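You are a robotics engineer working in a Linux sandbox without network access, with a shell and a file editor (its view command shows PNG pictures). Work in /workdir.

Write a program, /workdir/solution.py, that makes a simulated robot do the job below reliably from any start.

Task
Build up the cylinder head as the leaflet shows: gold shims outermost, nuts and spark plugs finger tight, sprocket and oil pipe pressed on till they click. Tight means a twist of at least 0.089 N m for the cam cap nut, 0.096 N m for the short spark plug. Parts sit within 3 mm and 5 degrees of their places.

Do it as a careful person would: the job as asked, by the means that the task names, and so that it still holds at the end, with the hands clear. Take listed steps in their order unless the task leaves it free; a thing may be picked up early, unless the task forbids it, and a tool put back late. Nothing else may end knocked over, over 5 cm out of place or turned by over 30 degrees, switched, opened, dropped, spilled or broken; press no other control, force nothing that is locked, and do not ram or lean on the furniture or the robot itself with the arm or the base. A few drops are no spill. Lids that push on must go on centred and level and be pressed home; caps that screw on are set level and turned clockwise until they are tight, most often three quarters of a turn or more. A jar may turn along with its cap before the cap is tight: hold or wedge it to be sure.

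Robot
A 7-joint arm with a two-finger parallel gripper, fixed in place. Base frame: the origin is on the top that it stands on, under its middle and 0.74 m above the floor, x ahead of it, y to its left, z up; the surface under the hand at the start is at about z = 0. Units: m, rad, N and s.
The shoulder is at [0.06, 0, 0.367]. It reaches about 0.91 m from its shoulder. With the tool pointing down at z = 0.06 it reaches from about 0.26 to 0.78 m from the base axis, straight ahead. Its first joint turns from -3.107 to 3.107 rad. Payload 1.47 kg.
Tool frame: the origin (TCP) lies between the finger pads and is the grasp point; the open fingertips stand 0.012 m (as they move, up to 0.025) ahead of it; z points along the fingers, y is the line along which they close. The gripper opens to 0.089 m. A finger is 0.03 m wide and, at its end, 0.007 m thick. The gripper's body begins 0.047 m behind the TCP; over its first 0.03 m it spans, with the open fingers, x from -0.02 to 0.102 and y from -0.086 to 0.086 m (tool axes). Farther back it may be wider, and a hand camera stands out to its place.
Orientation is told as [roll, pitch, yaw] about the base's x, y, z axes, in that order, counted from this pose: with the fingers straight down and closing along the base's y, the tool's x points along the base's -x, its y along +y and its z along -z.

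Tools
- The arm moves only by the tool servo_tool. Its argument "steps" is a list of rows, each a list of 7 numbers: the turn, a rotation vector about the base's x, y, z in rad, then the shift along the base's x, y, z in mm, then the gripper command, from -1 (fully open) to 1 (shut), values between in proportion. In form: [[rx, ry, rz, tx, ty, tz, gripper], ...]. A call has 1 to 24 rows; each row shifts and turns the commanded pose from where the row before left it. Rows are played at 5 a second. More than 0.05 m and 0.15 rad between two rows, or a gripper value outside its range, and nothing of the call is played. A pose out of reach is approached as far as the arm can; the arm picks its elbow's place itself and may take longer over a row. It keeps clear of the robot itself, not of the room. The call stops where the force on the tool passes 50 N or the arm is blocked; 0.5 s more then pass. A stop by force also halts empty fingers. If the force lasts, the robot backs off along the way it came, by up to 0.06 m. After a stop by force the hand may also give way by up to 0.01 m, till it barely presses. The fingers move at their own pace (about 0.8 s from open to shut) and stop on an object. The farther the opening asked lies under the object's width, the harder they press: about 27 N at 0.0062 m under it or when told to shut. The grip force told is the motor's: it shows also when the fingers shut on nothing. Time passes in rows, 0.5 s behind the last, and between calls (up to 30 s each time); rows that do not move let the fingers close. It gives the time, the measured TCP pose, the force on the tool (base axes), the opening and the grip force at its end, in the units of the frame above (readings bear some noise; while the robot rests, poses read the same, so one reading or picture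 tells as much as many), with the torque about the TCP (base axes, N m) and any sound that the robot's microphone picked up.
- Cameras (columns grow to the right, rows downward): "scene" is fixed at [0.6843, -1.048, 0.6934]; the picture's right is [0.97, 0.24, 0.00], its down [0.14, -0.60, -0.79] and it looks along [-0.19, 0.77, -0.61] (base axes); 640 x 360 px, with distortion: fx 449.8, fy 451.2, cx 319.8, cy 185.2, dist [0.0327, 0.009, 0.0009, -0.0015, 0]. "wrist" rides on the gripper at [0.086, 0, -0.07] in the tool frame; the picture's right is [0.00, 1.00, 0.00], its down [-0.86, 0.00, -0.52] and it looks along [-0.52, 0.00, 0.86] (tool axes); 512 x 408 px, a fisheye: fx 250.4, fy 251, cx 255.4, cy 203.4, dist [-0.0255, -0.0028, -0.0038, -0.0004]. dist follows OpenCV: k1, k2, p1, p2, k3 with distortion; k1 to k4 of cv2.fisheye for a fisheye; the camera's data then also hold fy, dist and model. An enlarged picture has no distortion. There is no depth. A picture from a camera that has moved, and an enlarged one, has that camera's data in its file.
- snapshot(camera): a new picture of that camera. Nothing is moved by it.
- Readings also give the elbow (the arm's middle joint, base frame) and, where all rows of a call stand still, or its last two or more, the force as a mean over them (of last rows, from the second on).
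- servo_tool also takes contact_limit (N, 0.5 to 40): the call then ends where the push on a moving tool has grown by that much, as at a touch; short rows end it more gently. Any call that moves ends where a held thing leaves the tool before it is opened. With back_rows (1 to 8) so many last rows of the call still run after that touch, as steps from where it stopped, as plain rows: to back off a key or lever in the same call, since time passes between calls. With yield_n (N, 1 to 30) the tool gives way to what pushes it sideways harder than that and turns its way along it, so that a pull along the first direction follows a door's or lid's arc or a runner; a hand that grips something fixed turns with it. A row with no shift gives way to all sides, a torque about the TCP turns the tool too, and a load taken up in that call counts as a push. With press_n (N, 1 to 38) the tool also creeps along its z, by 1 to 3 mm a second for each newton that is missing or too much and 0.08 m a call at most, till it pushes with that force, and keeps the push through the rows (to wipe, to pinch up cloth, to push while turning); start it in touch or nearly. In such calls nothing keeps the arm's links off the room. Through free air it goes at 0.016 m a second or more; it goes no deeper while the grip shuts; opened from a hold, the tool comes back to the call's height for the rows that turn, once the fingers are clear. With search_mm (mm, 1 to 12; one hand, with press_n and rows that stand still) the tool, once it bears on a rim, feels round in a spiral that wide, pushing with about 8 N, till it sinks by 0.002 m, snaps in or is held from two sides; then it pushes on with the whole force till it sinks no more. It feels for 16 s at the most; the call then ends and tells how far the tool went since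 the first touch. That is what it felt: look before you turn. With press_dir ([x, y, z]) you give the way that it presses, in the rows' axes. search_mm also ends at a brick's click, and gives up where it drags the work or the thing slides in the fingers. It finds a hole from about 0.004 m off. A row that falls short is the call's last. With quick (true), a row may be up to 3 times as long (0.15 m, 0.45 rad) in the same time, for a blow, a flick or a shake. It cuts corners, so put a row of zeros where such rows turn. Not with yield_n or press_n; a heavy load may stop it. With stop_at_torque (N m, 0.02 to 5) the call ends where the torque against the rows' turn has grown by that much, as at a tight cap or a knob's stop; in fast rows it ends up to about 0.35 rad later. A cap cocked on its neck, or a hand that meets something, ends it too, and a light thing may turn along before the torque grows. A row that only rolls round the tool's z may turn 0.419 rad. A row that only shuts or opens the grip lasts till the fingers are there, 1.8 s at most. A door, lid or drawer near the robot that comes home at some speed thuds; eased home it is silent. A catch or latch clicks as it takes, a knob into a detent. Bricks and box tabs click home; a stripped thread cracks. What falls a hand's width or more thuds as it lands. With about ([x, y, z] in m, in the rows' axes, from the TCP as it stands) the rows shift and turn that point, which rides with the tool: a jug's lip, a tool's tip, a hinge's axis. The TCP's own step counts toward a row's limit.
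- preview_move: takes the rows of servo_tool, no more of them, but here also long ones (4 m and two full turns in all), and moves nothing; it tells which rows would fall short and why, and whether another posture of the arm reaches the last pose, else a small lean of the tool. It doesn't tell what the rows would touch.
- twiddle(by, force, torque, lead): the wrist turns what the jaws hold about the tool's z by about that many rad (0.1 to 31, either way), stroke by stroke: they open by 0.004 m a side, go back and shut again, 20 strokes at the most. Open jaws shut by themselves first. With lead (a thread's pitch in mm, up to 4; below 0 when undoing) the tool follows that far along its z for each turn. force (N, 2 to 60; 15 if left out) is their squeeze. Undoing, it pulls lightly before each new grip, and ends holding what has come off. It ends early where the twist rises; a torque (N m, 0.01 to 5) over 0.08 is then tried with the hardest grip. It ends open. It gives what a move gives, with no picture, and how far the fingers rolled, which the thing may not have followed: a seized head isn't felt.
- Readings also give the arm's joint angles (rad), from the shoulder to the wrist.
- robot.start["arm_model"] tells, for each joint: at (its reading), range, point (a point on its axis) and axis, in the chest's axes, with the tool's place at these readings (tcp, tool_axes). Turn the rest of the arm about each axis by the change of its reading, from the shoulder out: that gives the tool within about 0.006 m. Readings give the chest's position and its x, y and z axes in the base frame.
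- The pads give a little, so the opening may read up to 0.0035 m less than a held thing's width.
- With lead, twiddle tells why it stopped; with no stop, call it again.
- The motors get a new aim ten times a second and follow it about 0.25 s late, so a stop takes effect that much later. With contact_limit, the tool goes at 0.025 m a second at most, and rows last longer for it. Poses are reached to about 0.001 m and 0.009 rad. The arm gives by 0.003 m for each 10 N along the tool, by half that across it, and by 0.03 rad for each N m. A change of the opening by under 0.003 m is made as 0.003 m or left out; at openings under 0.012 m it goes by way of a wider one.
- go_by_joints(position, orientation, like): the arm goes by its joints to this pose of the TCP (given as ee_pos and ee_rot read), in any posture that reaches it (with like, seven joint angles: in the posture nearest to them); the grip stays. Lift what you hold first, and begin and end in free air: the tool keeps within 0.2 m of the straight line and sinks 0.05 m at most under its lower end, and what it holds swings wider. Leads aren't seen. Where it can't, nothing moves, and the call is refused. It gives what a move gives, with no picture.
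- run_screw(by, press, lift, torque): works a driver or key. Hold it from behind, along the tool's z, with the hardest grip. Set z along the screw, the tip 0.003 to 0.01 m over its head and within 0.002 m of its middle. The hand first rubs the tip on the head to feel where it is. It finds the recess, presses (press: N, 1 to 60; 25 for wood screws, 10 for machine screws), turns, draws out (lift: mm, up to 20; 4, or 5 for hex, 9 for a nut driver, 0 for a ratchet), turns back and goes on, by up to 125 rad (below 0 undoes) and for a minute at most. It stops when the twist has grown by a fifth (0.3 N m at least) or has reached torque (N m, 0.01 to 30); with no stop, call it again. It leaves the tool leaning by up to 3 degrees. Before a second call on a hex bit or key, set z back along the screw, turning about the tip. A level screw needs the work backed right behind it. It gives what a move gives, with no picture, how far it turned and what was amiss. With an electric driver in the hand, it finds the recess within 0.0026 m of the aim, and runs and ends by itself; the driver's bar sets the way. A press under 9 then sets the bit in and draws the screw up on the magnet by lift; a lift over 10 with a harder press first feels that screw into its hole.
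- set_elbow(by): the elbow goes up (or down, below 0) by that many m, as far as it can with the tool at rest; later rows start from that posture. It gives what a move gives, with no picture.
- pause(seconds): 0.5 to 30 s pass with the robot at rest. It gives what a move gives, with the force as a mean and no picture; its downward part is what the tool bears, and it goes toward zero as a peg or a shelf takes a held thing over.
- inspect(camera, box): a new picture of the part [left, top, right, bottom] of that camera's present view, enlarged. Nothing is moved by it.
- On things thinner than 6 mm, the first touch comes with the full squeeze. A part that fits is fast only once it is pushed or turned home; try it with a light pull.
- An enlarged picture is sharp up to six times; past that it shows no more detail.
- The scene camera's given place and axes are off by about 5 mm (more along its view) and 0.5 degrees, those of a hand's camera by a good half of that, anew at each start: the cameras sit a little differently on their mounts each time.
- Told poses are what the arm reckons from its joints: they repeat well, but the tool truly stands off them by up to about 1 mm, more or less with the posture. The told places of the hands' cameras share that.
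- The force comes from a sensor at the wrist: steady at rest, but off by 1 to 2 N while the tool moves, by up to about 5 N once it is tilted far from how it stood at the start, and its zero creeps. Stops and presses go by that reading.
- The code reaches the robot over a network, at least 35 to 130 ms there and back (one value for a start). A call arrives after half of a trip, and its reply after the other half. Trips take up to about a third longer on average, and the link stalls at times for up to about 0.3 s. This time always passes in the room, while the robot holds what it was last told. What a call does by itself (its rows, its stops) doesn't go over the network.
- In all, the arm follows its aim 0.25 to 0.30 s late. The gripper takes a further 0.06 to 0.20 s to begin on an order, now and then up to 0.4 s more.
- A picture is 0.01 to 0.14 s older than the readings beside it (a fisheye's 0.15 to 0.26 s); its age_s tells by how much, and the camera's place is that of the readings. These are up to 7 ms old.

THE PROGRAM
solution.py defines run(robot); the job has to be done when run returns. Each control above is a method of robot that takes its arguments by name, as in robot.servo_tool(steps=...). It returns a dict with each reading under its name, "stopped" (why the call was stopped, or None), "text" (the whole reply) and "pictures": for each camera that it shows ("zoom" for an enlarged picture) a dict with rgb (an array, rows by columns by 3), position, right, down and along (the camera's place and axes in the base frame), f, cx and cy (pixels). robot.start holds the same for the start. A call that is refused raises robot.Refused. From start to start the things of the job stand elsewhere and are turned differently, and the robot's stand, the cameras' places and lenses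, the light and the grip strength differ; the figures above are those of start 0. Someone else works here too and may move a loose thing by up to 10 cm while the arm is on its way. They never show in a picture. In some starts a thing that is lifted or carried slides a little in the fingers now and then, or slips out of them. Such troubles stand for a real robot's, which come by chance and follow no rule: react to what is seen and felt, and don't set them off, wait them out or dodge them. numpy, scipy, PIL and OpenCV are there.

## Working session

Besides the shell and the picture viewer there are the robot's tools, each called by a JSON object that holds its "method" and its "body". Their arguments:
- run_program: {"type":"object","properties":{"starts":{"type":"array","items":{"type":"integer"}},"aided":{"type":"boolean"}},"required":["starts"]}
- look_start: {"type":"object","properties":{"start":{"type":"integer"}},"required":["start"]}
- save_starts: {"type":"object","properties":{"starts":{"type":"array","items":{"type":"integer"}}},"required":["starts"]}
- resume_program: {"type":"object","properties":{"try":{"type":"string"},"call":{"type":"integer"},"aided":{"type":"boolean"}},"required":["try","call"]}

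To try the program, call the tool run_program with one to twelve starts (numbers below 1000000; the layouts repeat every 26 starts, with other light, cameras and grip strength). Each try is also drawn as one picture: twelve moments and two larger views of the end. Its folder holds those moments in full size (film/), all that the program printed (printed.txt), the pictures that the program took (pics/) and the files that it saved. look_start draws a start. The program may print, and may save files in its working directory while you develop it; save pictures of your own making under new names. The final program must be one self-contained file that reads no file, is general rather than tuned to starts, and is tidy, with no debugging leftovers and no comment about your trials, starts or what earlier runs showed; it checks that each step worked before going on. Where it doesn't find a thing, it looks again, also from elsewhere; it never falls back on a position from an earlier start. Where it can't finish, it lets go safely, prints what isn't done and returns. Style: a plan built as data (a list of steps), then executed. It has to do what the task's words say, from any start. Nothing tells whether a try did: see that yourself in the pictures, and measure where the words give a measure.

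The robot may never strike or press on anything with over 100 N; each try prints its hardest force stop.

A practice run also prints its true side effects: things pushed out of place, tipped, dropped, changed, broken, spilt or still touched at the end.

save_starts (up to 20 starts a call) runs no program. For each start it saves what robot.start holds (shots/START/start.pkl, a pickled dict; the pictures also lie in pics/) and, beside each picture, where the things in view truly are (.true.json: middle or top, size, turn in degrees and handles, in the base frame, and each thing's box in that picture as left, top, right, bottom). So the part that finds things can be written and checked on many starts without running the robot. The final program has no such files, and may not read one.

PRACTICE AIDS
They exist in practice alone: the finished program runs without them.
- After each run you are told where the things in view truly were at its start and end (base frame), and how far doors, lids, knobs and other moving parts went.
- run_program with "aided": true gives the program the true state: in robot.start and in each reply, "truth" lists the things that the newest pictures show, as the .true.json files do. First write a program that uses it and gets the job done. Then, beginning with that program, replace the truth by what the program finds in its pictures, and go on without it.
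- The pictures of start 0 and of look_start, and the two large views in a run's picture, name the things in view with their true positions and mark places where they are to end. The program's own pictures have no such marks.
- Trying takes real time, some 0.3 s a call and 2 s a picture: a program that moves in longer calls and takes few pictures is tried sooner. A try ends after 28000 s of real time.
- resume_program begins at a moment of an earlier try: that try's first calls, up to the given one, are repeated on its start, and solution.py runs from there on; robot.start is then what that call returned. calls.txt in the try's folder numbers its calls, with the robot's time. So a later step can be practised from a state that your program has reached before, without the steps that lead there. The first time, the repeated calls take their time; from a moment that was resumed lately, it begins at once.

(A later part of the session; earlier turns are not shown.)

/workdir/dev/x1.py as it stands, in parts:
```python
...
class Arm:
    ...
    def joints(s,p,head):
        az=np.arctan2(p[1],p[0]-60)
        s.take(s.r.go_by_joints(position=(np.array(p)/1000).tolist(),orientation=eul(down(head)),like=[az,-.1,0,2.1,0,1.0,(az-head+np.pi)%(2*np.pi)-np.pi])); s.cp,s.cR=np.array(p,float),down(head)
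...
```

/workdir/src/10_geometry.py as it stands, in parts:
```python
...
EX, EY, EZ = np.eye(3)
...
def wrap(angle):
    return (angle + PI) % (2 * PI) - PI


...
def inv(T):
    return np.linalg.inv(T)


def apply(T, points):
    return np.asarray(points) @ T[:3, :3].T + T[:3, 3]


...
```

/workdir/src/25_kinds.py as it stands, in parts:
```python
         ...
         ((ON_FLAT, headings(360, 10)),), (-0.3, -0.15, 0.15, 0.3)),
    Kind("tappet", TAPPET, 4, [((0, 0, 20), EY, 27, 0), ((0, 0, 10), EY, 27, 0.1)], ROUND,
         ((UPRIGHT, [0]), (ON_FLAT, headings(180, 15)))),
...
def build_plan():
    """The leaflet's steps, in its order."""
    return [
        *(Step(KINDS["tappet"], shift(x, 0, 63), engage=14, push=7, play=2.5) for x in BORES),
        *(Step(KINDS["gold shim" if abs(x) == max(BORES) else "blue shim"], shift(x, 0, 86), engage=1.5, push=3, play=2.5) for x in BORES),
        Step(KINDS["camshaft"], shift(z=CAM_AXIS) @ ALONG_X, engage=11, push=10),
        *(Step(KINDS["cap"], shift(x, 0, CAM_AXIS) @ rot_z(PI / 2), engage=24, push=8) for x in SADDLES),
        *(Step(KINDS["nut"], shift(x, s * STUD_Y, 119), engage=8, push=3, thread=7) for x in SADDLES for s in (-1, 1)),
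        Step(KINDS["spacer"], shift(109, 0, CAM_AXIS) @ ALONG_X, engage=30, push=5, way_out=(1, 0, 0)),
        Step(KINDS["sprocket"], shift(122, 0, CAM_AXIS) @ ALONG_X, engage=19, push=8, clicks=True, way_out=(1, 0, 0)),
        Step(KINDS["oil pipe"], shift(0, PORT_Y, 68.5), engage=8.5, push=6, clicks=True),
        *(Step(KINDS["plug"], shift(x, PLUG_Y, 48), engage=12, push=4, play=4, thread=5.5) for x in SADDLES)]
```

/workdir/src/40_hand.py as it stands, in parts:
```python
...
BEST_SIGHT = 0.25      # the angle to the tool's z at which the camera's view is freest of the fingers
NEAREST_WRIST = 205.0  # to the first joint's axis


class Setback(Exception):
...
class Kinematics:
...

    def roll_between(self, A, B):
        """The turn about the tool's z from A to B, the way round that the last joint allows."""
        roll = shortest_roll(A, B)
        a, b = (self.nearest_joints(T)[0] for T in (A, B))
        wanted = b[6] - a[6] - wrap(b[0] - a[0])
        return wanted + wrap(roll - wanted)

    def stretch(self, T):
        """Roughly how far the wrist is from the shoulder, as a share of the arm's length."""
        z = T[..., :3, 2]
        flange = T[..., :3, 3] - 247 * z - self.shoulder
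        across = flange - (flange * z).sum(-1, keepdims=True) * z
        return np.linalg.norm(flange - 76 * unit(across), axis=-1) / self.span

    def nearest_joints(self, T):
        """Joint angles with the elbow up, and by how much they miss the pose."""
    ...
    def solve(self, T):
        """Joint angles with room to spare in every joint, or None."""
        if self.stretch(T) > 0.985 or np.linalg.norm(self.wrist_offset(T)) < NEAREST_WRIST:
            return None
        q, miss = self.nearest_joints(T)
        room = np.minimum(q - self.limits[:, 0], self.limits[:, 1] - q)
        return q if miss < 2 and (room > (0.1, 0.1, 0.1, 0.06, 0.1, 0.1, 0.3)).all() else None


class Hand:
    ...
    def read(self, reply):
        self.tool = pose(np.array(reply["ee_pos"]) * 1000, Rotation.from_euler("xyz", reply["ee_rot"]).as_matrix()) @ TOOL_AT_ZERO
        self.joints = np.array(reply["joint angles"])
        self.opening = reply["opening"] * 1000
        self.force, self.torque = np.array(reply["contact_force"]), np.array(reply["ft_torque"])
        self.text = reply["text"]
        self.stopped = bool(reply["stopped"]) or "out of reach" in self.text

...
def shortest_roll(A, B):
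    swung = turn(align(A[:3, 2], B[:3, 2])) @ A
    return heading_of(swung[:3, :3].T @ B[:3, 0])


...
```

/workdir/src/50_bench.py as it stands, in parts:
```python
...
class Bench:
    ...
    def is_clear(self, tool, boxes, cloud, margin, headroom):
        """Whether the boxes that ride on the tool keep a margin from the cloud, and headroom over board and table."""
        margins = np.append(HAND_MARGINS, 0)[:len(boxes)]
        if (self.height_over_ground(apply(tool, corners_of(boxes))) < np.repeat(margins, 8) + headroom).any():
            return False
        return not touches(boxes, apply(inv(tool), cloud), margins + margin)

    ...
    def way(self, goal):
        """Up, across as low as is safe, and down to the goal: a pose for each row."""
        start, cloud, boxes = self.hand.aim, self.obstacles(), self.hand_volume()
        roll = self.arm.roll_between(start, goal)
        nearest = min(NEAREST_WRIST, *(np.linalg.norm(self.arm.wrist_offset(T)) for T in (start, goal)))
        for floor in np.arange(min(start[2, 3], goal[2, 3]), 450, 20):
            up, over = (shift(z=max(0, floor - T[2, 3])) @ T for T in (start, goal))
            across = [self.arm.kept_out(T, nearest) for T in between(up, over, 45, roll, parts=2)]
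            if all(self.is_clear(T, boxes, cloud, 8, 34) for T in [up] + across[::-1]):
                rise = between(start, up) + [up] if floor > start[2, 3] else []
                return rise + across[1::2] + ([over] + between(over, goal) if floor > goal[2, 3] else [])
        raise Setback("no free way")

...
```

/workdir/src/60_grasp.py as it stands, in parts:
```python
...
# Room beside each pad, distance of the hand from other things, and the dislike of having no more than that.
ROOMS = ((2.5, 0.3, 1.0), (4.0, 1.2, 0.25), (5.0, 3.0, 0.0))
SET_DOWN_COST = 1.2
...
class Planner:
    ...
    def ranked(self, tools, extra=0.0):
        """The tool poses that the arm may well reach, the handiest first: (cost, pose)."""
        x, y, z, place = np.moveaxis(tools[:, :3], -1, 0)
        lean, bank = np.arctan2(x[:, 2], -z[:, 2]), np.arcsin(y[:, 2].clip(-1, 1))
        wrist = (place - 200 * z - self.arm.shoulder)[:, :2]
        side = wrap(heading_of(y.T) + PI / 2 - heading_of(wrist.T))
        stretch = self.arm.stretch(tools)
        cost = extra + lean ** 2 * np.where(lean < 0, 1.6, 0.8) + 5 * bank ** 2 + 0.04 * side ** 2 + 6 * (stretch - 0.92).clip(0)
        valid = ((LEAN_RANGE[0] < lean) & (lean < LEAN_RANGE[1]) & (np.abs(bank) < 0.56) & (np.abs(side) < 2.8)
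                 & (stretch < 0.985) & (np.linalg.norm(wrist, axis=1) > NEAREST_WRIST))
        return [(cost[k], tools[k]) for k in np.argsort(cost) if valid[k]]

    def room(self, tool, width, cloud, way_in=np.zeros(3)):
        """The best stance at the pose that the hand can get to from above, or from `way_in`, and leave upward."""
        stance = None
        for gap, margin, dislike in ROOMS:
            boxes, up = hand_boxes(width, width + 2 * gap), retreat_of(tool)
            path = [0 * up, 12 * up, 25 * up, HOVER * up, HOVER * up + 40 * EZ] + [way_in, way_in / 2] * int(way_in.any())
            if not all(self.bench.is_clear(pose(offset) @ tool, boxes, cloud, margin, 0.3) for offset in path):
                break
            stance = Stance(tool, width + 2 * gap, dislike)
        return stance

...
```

```bash
cd /workdir; cat > dev/sub.py <<'EOF'
def sub(f,a,b,n=1):
    f='/workdir/'+f; s=open(f).read(); assert a in s,(f,a); open(f,'w').write(s.replace(a,b) if n==0 else s.replace(a,b,n))
EOF
python3 - <<'EOF'
import sys; sys.path.insert(0,'dev')
from sub import sub
h='src/40_hand.py'
sub(h,"NEAREST_WRIST = 205.0  # to the first joint's axis\n","NEAREST_WRIST = 205.0  # to the first joint's axis\nFULL_STRETCH = 0.995\n")
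sub(h,"self.stretch(T) > 0.985","self.stretch(T) > FULL_STRETCH")
sub(h,"(0.1, 0.1, 0.1, 0.06, 0.1, 0.1, 0.3)","(0.1, 0.1, 0.1, 0.06, 0.1, 0.1, 0.06)")
sub(h,'''    def roll_between(self, A, B):
        """The turn about the tool's z from A to B, the way round that the last joint allows."""
        roll = shortest_roll(A, B)
        a, b = (self.nearest_joints(T)[0] for T in (A, B))
        wanted = b[6] - a[6] - wrap(b[0] - a[0])
''','''    def roll_between(self, A, B, last_joint):
        """The turn about the tool's z from A to B, the way round that the last joint, at its present angle, allows."""
        roll = shortest_roll(A, B)
        a, b = (self.nearest_joints(T)[0] for T in (A, B))
        wanted = b[6] - last_joint - wrap(a[6] - last_joint) - wrap(b[0] - a[0])
''')
b='src/50_bench.py'
sub(b,"self.arm.roll_between(start, goal)","self.arm.roll_between(start, goal, self.hand.joints[6])")
sub(b,"< np.repeat(margins, 8) + headroom).any()","< np.repeat(margins + headroom, 8).clip(0)).any()")
sub(b,"apply(inv(tool), cloud), margins + margin)","apply(inv(tool), cloud), (margins + margin).clip(0))")
k='src/25_kinds.py'
sub(k,"[((0, 0, 20), EY, 27, 0), ((0, 0, 10), EY, 27, 0.1)]","[((0, 0, 20), EY, 27, 0), ((0, 0, 10), EY, 27, 0.1), ((0, 0, 12), EZ, 24, 0.5)]")
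sub(k,"engage=1.5, push=3, play=2.5)","engage=1.5, push=3, play=4)")
g='src/60_grasp.py'
sub(g,"ROOMS = ((2.5, 0.3, 1.0), (4.0, 1.2, 0.25), (5.0, 3.0, 0.0))","ROOMS = ((2.0, -4.0, 3.0), (2.5, 0.3, 1.0), (4.0, 1.2, 0.25), (5.0, 3.0, 0.0))")
sub(g,"boxes, cloud, margin, 0.3) for","boxes, cloud, margin, min(margin, 0.3)) for")
sub(g,"0.04 * side ** 2 + 6 * (stretch - 0.92).clip(0)","0.04 * side ** 2 + 2 * (np.abs(side) - 2.6).clip(0) + 6 * (stretch - 0.92).clip(0)")
sub(g,"(np.abs(bank) < 0.56) & (np.abs(side) < 2.8)","(np.abs(bank) < 0.7) & (np.abs(side) < 3.0)")
sub(g,"(stretch < 0.985)","(stretch < FULL_STRETCH)")
EOF
cd dev; OMP_NUM_THREADS=1 python3 t41.py | cut -c1-200
```

```text
4 plug p[ 225.6 -123.6   22.9] z[ 0.97  0.23 -0.02] x[-0.13  0.48 -0.87] r 816.0 outward [ 0.72 -0.69  0.  ] {'ranked': 222} leaf p[ 65.6 262.8   4.9] z[-0.01  0.03  1.  ] x[0.97 0.23 0.  ]
9 plug p[ 379.2 -110.6   10.4] z[-0.35  0.94  0.  ] x[-0.47 -0.17 -0.87] r 817.0 outward [ 0.86 -0.52  0.  ] {'ranked': 481, 'ground': 7, 'room': 4, 'ik': 4, 'posture': 4} leaf p[ 97.8 250.7   5.7] z[
12 plug p[ 240.3 -115.3   25.4] z[ 1. -0.  0.] x[ 0.    0.5  -0.87] r 775.0 outward [ 0.73 -0.69  0.  ] {'ranked': 810, 'ground': 168, 'room': 49, 'ik': 49, 'posture': 49} leaf p[174.1 159.4  20.4] z[
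13 tappet p[-302.3 -150.1   13.5] z[ 0.99 -0.1  -0.  ] x[ 0.05  0.5  -0.87] r 788.0 outward [-0.77 -0.63  0.  ] {'ranked': 676, 'ground': 26, 'room': 2, 'ik': 2, 'posture': 2} leaf p[-104.8  270.5    
11 tappet p[-82.  203.2  13.5] z[1.   0.04 0.  ] x[-0.02  0.5  -0.87] r 325.0 outward [ 0.8 -0.6  0. ] {'ranked': 4220, 'ground': 2030, 'room': 12, 'ik': 12, 'posture': 12} leaf p[ 66.  238.2   4.6] z
24 cap p[36.9 94.7 15. ] z[0. 0. 1.] x[ 0.98 -0.2  -0.  ] r 398.0 outward [-0.46 -0.89  0.  ] {'ranked': 800, 'ground': 378, 'room': 28, 'ik': 23, 'posture': 23} leaf p[-107.6  246.7   -2.3] z[-0.    
```

```bash
cd /workdir; ls; wc -l src/*.py dev/*.py
```

```text
__pycache__
build.sh
dev
mont.py
pics
runs
shots
solution.py
src
start0
tab.py
v
   196 src/10_geometry.py
    62 src/20_models.py
    92 src/25_kinds.py
   237 src/30_vision.py
   194 src/40_hand.py
   110 src/45_find.py
    82 src/47_parts.py
   120 src/50_bench.py
    45 src/55_scout.py
   166 src/60_grasp.py
     1 dev/arm1.py
     8 dev/devlog.py
    34 dev/e1.py
    27 dev/e2.py
    27 dev/e3.py
    47 dev/e4.py
    20 dev/e5.py
    26 dev/e6.py
    39 dev/e_common.py
     5 dev/g1.py
    26 dev/g2.py
    10 dev/g3.py
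    14 dev/g4.py
    15 dev/g5.py
    56 dev/geo.py
    12 dev/lay.py
    21 dev/lib.py
     2 dev/sub.py
    13 dev/t1.py
    10 dev/t10.py
    13 dev/t11.py
    13 dev/t12.py
    29 dev/t13.py
    11 dev/t14.py
     9 dev/t15.py
     7 dev/t16.py
     8 dev/t17.py
     3 dev/t18.py
    16 dev/t19.py
    34 dev/t2.py
    26 dev/t20.py
    13 dev/t21.py
    22 dev/t22.py
    11 dev/t23.py
    12 dev/t24.py
    13 dev/t25.py
    15 dev/t25d.py
     6 dev/t26.py
     8 dev/t27.py
    30 dev/t3.py
     9 dev/t30.py
     8 dev/t31.py
    29 dev/t32.py
    19 dev/t33.py
     8 dev/t4.py
    33 dev/t40.py
    28 dev/t41.py
     9 dev/t5.py
    18 dev/t6.py
     9 dev/t7.py
    15 dev/t8.py
    15 dev/t9.py
    10 dev/truth.py
    57 dev/x0.py
    47 dev/x1.py
  2330 total
```

```bash
cd /workdir; cat src/00*.py src/10_geometry.py src/20_models.py src/25_kinds.py
```

```text
import itertools
from dataclasses import dataclass, replace
from functools import cached_property, lru_cache

import cv2
import numpy as np
from scipy.optimize import least_squares
from scipy.spatial import ConvexHull, cKDTree
from scipy.spatial.transform import Rotation

# ---------------------------------------------------------------- geometry (mm, rad; poses are 4 x 4 matrices)

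PI = np.pi
EX, EY, EZ = np.eye(3)


def unit(v):
    return v / np.maximum(np.linalg.norm(v, axis=-1, keepdims=True), 1e-9)


def wrap(angle):
    return (angle + PI) % (2 * PI) - PI


def pose(position=(0, 0, 0), rotation=None):
    T = np.eye(4)
    T[:3, 3] = position
    if rotation is not None:
        T[:3, :3] = rotation
    return T


def shift(x=0.0, y=0.0, z=0.0):
    return pose((x, y, z))


def turn(rotvec):
    angle = float(np.sqrt(np.dot(rotvec, rotvec)))
    if angle < 1e-12:
        return np.eye(4)
    x, y, z = np.asarray(rotvec) / angle
    K = np.array([[0, -z, y], [z, 0, -x], [-y, x, 0]])
    return pose(rotation=np.eye(3) + np.sin(angle) * K + (1 - np.cos(angle)) * K @ K)


def rot_x(angle):
    return turn(EX * angle)


def rot_y(angle):
    return turn(EY * angle)


def rot_z(angle):
    return turn(EZ * angle)


def inv(T):
    return np.linalg.inv(T)


def apply(T, points):
    return np.asarray(points) @ T[:3, :3].T + T[:3, 3]


def turned_about(T, point, rotvec):
    return pose(point) @ turn(rotvec) @ pose(-np.asarray(point)) @ T


def rotvec_between(A, B):
    """The turn, in the outer frame, that takes pose A to pose B."""
    return Rotation.from_matrix(B[:3, :3] @ A[:3, :3].T).as_rotvec()


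def align(a, b):
    """The smallest turn that takes direction a to direction b."""
    axis = np.cross(a, b)
    return unit(axis) * np.arctan2(np.linalg.norm(axis), np.dot(a, b))


def heading_of(direction):
    return np.arctan2(direction[1], direction[0])


def box(x, y, z):
    return np.array(list(itertools.product(x, y, z)), float)


def grid(x, y, z, spacing):
    a, b = np.meshgrid(np.arange(x[0], x[1], spacing), np.arange(y[0], y[1], spacing))
    return np.stack([a, b, np.full(a.shape, float(z))], -1)


def lathe(profile, sides=24):
    """The corners of a convex body of revolution about z, from its (z, radius) pairs."""
    a = np.arange(sides) * 2 * PI / sides
    return np.array([(r * np.cos(t), r * np.sin(t), z) for z, r in profile for t in a])


def rod(z0, z1, radius, sides=24):
    return lathe([(z0, radius), (z1, radius)], sides)


def prism(outline, z0, z1):
    return np.array([(x, y, z) for x, y in outline for z in (z0, z1)], float)


def ring(centre, radius, normal=EZ, span=(0, 2 * PI)):
    """A circle drawn on a face, as a chain of points and the face's normal."""
    a = np.linspace(*span, 25)
    side = unit(np.cross(normal, EZ)) if abs(normal[2]) < 0.9 else EX
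    return np.asarray(centre) + radius * (np.outer(np.cos(a), side) + np.outer(np.sin(a), np.cross(side, normal))), normal


def frame_mark(x, y, z):
    corners = [(x[0], y[0]), (x[1], y[0]), (x[1], y[1]), (x[0], y[1]), (x[0], y[0])]
    return np.array([(a, b, z) for a, b in corners], float), EZ


class Shape:
    """A union of convex solids, with lines drawn on it; knows which of its edges a camera sees."""

    def __init__(self, solids, marks=(), spacing=1.5):
        self.spacing = spacing
        self.hulls = [ConvexHull(points) for points in solids]
        self.planes = [np.unique(hull.equations.round(5), axis=0) for hull in self.hulls]
        self.corners = np.vstack([hull.points[hull.vertices] for hull in self.hulls])
        self.middles = np.array([hull.points.mean(0) for hull in self.hulls])
        self.radii = np.array([np.linalg.norm(hull.points - m, axis=1).max() for hull, m in zip(self.hulls, self.middles)])
        self.centre = (self.corners.min(0) + self.corners.max(0)) / 2
        self.radius = np.linalg.norm(self.corners - self.centre, axis=1).max()
        self.girth = 7 * self.radius
        self.balance = np.average(self.middles, 0, [hull.volume for hull in self.hulls])
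        edges = [(a, b, normal, normal) for chain, normal in marks for a, b in zip(chain, chain[1:])]
        drawn = len(edges)
        for hull in self.hulls:
            for i, (simplex, others) in enumerate(zip(hull.simplices, hull.neighbors)):
                for k, j in enumerate(others):
                    if j > i and hull.equations[i, :3] @ hull.equations[j, :3] < 0.9999:
                        a, b = hull.points[np.delete(simplex, k)]
                        edges.append((a, b, hull.equations[i, :3], hull.equations[j, :3]))
        rows = []
        for index, (a, b, first, second) in enumerate(edges):
            length = np.linalg.norm(b - a)
            n = max(1, round(length / spacing))
            sharp = index < drawn or first @ second < 0.6
            rows += [np.r_[a + (b - a) * (k + 0.5) / n, (b - a) / length, first, second, sharp, length / n] for k in range(n)]
        rows = np.array(rows)
        rows = rows[self.distance(rows[:, :3]) > -0.2]
        self.points, self.tangents, self.first, self.second = (rows[:, k:k + 3] for k in (0, 3, 6, 9))
        self.sharp, self.lengths = rows[:, 12] > 0, rows[:, 13]

    def distance(self, points):
        """A lower bound of each point's distance from the shape, below 0 inside."""
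        return np.min([(points @ p[:, :3].T + p[:, 3]).max(1) for p in self.planes], axis=0)

    def hides(self, points, eye, margin=-0.25):
        hidden = np.zeros(len(points), bool)
        if not len(points):
            return hidden
        middle = points.mean(0)
        aside = np.linalg.norm(np.cross(self.middles - eye, unit(middle - eye)), axis=1)
        for k in np.flatnonzero(aside < self.radii + np.linalg.norm(points - middle, axis=1).max()):
            p = self.planes[k]
            start = points @ p[:, :3].T + p[:, 3] - margin
            rate = p[:, :3] @ eye + p[:, 3] - margin - start
            t = -start / np.where(np.abs(rate) < 1e-9, 1e-9, rate)
            hidden |= np.where(rate < 0, t, 0).max(1).clip(0) < np.where(rate < 0, 1, t).min(1).clip(None, 1)
        return hidden

    def edges_seen_from(self, eye):
        sight = eye - self.points
        a, b = (sight * self.first).sum(1) > 0, (sight * self.second).sum(1) > 0
        index = np.flatnonzero((a != b) | (self.sharp & a))
        return index[~self.hides(self.points[index], eye)] if len(self.hulls) > 1 else index

    @cached_property
    def core(self):
        """Points spread through the inside."""
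        points = np.random.default_rng(0).uniform(self.corners.min(0), self.corners.max(0), (1000, 3))
        depth = -self.distance(points)
        return points[depth > 0.15 * depth.max()][:40]

    @cached_property
    def skin(self):
        """Points spread over the surface."""
        found, spacing = [], 1.5 * self.spacing
        for hull in self.hulls:
            for a, b, c in hull.points[hull.simplices]:
                n = int(max(np.linalg.norm(b - a), np.linalg.norm(c - a), np.linalg.norm(c - b)) / spacing) + 1
                i, j = np.triu_indices(n + 1)
                found.append(a + np.outer(i / n, b - a) + np.outer(1 - j / n, c - a))
        found = np.vstack(found)
        found = found[np.unique(np.round(found / spacing * 1.2), axis=0, return_index=True)[1]]
        return np.vstack([found[self.distance(found) > -0.5], self.points[self.sharp]])


# ---------------------------------------------------------------- the kit
# Head frame: x along the camshaft toward the chain end, y toward the leaflet, z up from the table.

BOARD_TOP, LOW_DECK, DECK, CAM_AXIS, STUD_TOP = 15.0, 60.0, 77.0, 103.0, 127.0
BORES, SADDLES, STUD_Y, PORT_X, PORT_Y, PLUG_Y = (-78, -22, 22, 78), (-50, 50), 23, 22, 35, -64
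ALONG_X = rot_y(PI / 2)

HEAD = Shape(
    [box((-100, 100), (-37, 48), (BOARD_TOP, DECK)), box((-100, 100), (-87, -30), (BOARD_TOP, LOW_DECK))]
    + [box((x - 9, x + 9), (s * 11.15, s * 32), (DECK - 1, CAM_AXIS)) for x in SADDLES for s in (-1, 1)]
    + [box((x - 9, x + 9), (-13, 13), (DECK - 1, CAM_AXIS - 11)) for x in SADDLES]
    + [lathe([(CAM_AXIS - 1, 3.9), (STUD_TOP - 1.2, 3.9), (STUD_TOP, 2.8)], 12) + (x, s * STUD_Y, 0)
       for x in SADDLES for s in (-1, 1)],
    [ring((x, 0, DECK), 14) for x in BORES]
    + [ring((s * PORT_X, PORT_Y, DECK), r) for s in (-1, 1) for r in (4.22, 7.27)]
    + [ring((x, PLUG_Y, LOW_DECK), r) for x in SADDLES for r in (7.09, 12.26)]
    + [frame_mark((70, 98), (-72, -56), LOW_DECK), frame_mark((-25, 25), (-74, -54), LOW_DECK)], spacing=4)

BOARD_X, BOARD_Y, TABLE_EDGE = (-340, 340), (-126, 174), -172
POSTS = (-305, -258, -211, -164)
BOARD = Shape([box(BOARD_X, BOARD_Y, (0, BOARD_TOP))], spacing=3)
MAT = Shape([box((-500, 500), (TABLE_EDGE + 5, 300), (-0.1, 0))], spacing=500)
PEGS = Shape([rod(BOARD_TOP, 22, 3.6, 8) + (x, 34, 0) for x in POSTS])
FIXTURES = Shape(
    [rod(BOARD_TOP, 23, 7.5, 12) + (x, -26, 0) for x in POSTS]
    + [box((s * 100, s * 112), (-60, 22), (BOARD_TOP, 23)) for s in (-1, 1)]
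    + [box((-70, 70), y, (BOARD_TOP, 23)) for y in ((-99, -87), (48, 60))]
    + [box((x - 16, x + 16), (-100, -69), (BOARD_TOP, 31)) for x in (210, 280)]
    + [box((x - 7, x + 7), (114, 150), (BOARD_TOP, 72)) for x in SADDLES]
    + [box((x - 12, x + 12), (87, 111), (BOARD_TOP, 28.5)) for x in (228, 272)]
    + [box((214, 236), (-8, 16), (BOARD_TOP, 27)), box((220, 230), (-19, 27), (BOARD_TOP, 27))]
    + [box((280, 300), (-22, 30), (BOARD_TOP, 31)), box((287, 293), (-28, 36), (BOARD_TOP, 31))], spacing=3)
NAME_PLATE = Shape([box((-85, 85), (-122, -104), (BOARD_TOP - 0.2, BOARD_TOP + 0.1))])

# Leaflet frame: x along its foot, y toward its back.
LEAFLET_LEAN = rot_x(np.radians(62))
LEAFLET = Shape([apply(LEAFLET_LEAN, box((-210, 210), (0, 300), (-1, 1)))], spacing=6)

TAPPET = Shape([lathe([(0, 12.1), (1.5, 13.5), (24, 13.5)])], [ring((0, 0, 24), 12.15)])
SHIM = Shape([lathe([(0, 10.4), (0.6, 11), (3.4, 11), (4, 10.4)])])
NUT = Shape([rod(0, 13, 7.5, 6)], [ring((0, 0, 13), 4.3), ring((0, 0, 0), 4.3, -EZ)], spacing=1)
CAP = Shape(
    [prism([(sx * x, sy * y) for x, y in ((32, 4), (28, 9)) for sx in (-1, 1) for sy in (-1, 1)], 0, 16),
     np.vstack([box((-15.5, 15.5), (-9, 9), (15.4,)), box((-9.1, 9.1), (-9, 9), (19,))])],
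    [ring((s * STUD_Y, 0, z), 4.55, n) for s in (-1, 1) for z, n in ((16, EZ), (0, -EZ))]
    + [ring((0, s * 9, 0), 11.2, s * EY, (0, PI)) for s in (-1, 1)])
PLUG = Shape([lathe([(0, 5.8), (1, 6.8), (13, 6.8)]), rod(12, 21, 10), rod(20, 31, 12, 6),
              lathe([(30, 6.1), (48, 6.1), (63.3, 5)]), rod(62.5, 72.5, 2.8, 12)])
SPACER = Shape([lathe([(-5, 13.3), (-4.3, 14), (4.3, 14), (5, 13.3)])], [ring((0, 0, s * 5), 7.6, s * EZ) for s in (-1, 1)])
SPROCKET = Shape([rod(-7, 7, 12.3), rod(-2.2, 2.2, 26)], [ring((0, 0, s * 7), 7.8, s * EZ) for s in (-1, 1)])
PIPE = Shape(
    [rod(0, 38, 3.5, 12) + (s * PORT_X, 0, 0) for s in (-1, 1)]
    + [lathe([(8, 6.4), (13.5, 6.4), (14.5, 5.4)], 16) + (s * PORT_X, 0, 0) for s in (-1, 1)]
    + [apply(shift(z=47) @ ALONG_X, points)
       for points in (rod(-14, 14, 3.5, 12), lathe([(-9, 5.4), (-8.2, 6.2), (8.2, 6.2), (9, 5.4)]))])
CAMSHAFT = Shape(
    [rod(-96, 101, 8.6), rod(100, 104, 12.8), lathe([(103, 6.9), (130, 6.9), (134, 4.5)])]
    + [rod(x - 9, x + 9, 10.9) for x in SADDLES] + [rod(s * 37, s * 40, 13.8) for s in (-1, 1)]
    + [np.vstack([rod(x - 6, x + 6, 12.4), rod(x - 6, x + 6, 5.2) + (-8.8, s * 8.8, 0)]) for x, s in zip(BORES, (1, -1, 1, -1))],
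    spacing=2.5)



@dataclass(eq=False)
class Kind:
    name: str
    shape: Shape
    count: int
    pinches: tuple          # where the pads may bear: (point between them, closing direction, width, dislike)
    spins: int = 1          # in how many rolls about its z it is gripped alike
    rests: tuple = ()       # how it may lie: (attitude with the long side along x, headings to try)
    props: tuple = ()       # the slopes at which it may be propped on something
    tint: tuple = None      # weights of log red, green and blue that come to over 1 on it
    flip: np.ndarray = None  # turns it end for end, where both ends are alike
    bites: tuple = (4, 7)   # how far the fingertips pass the point between the pads

    @cached_property
    def symmetries(self):
        ends = [np.eye(4)] + [self.flip] * (self.flip is not None)
        return np.array([end @ roll for end in ends for roll in rolls(self.spins)])


def headings(span, step):
    return np.radians(np.arange(0, span, step))


def rolls(count):
    return np.array([rot_z(a) for a in headings(360, 360 / count)])


def end_for_end(length):
    return shift(z=length) @ rot_x(PI)


ROUND = 24
UPRIGHT, INVERTED, ON_SIDE, ON_FLAT = np.eye(4), rot_x(PI), rot_x(PI / 2), ALONG_X @ rot_z(PI / 6)
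GOLD, BLUE = (0.7, 0.7, -1.4), (-2, 0, 2)
KINDS = {kind.name: kind for kind in (
    Kind("plug", PLUG, 2, [((0, 0, 42), EY, 12, 0), ((0, 0, 49), EY, 12, 0), ((0, 0, 58), EY, 10.6, 0.4), ((0, 0, 7), EY, 13.6, 1),
                           ((0, 0, 25), EY, 23, 1), ((0, 0, 36), EZ, 74, 1.2)], ROUND,
         ((ON_FLAT, headings(360, 10)),), (-0.3, -0.15, 0.15, 0.3)),
    Kind("tappet", TAPPET, 4, [((0, 0, 20), EY, 27, 0), ((0, 0, 10), EY, 27, 0.1), ((0, 0, 12), EZ, 24, 0.5)], ROUND,
         ((UPRIGHT, [0]), (ON_FLAT, headings(180, 15)))),
    Kind("nut", NUT, 4, [((0, 0, 10), EY, 13, 0), ((0, 0, 10), EX, 15, 0.6)], 6,
         ((UPRIGHT, headings(60, 20)), (ON_FLAT, headings(180, 20))), tint=GOLD, flip=end_for_end(13)),
    Kind("cap", CAP, 2, [((0, 0, 10), EX, 64, 0), ((0, 0, 11), EY, 18, 0.2)]
         + [((22, 0, 9), s * axis, width, 0.6) for s in (-1, 1) for axis, width in ((EY, 18), (EZ, 16))], 2,
         ((UPRIGHT, headings(180, 10)), (INVERTED, headings(180, 10)), (ON_SIDE, headings(360, 10))), (-0.33, 0.33)),
    *(Kind(name, SHIM, 2, [((0, 0, 2), EY, 22, 0)], ROUND, ((UPRIGHT, [0]),), tint=tint, flip=end_for_end(4), bites=(1.4,))
      for name, tint in (("gold shim", GOLD), ("blue shim", BLUE))),
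    Kind("camshaft", CAMSHAFT, 1, [((0, 0, 0), s * EY, 17.4, 0) for s in (-1, 1)]),
    Kind("spacer", SPACER, 1, [((0, 0, 0), s * EY, 28, 0) for s in (-1, 1)]),
    Kind("sprocket", SPROCKET, 1, [((0, 0, 0), s * EY, 55, 0) for s in (-1, 1)]),
    Kind("oil pipe", PIPE, 1, [((0, 0, 47), EY, 12.6, 0)], 2))}
SHIMS = KINDS["gold shim"], KINDS["blue shim"]
SHIM_POSTS = [shift(x, -26.4, 23) for x in POSTS]
HOMES = [("camshaft", shift(0, 131.6, 75) @ ALONG_X), ("spacer", shift(225.2, 3.6, 35) @ ALONG_X),
         ("sprocket", shift(290.2, 3.6, 48) @ ALONG_X), ("oil pipe", shift(250, 99, 20.5))]


@dataclass(eq=False)
class Step:
    """One part and its place on the head."""
    kind: Kind
    seat: np.ndarray        # the part's pose when home, in the head frame
    engage: float           # how far short of the seat it can first touch
    push: float             # the force at which a push toward the seat ends, N
    play: float = 1.5       # how far short of the seat it may be let go
    thread: float = 0.0     # the last mm of the way that are screwed
    clicks: bool = False
    way_out: tuple = (0, 0, 1)
    part: "Part" = None     # the part that is on the seat or on its way in
    fast: bool = False      # screwed tight or clicked

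    def __str__(self):
        return f"{self.kind.name} at ({self.seat[0, 3]:.0f}, {self.seat[1, 3]:.0f})"

    def pose_at(self, head, gap):
        return head @ pose(np.array(self.way_out) * gap) @ self.seat


def build_plan():
    """The leaflet's steps, in its order."""
    return [
        *(Step(KINDS["tappet"], shift(x, 0, 63), engage=14, push=7, play=2.5) for x in BORES),
        *(Step(KINDS["gold shim" if abs(x) == max(BORES) else "blue shim"], shift(x, 0, 86), engage=1.5, push=3, play=4) for x in BORES),
        Step(KINDS["camshaft"], shift(z=CAM_AXIS) @ ALONG_X, engage=11, push=10),
        *(Step(KINDS["cap"], shift(x, 0, CAM_AXIS) @ rot_z(PI / 2), engage=24, push=8) for x in SADDLES),
        *(Step(KINDS["nut"], shift(x, s * STUD_Y, 119), engage=8, push=3, thread=7) for x in SADDLES for s in (-1, 1)),
        Step(KINDS["spacer"], shift(109, 0, CAM_AXIS) @ ALONG_X, engage=30, push=5, way_out=(1, 0, 0)),
        Step(KINDS["sprocket"], shift(122, 0, CAM_AXIS) @ ALONG_X, engage=19, push=8, clicks=True, way_out=(1, 0, 0)),
        Step(KINDS["oil pipe"], shift(0, PORT_Y, 68.5), engage=8.5, push=6, clicks=True),
        *(Step(KINDS["plug"], shift(x, PLUG_Y, 48), engage=12, push=4, play=4, thread=5.5) for x in SADDLES)]cat: 'src/00*.py': No such file or directory
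```

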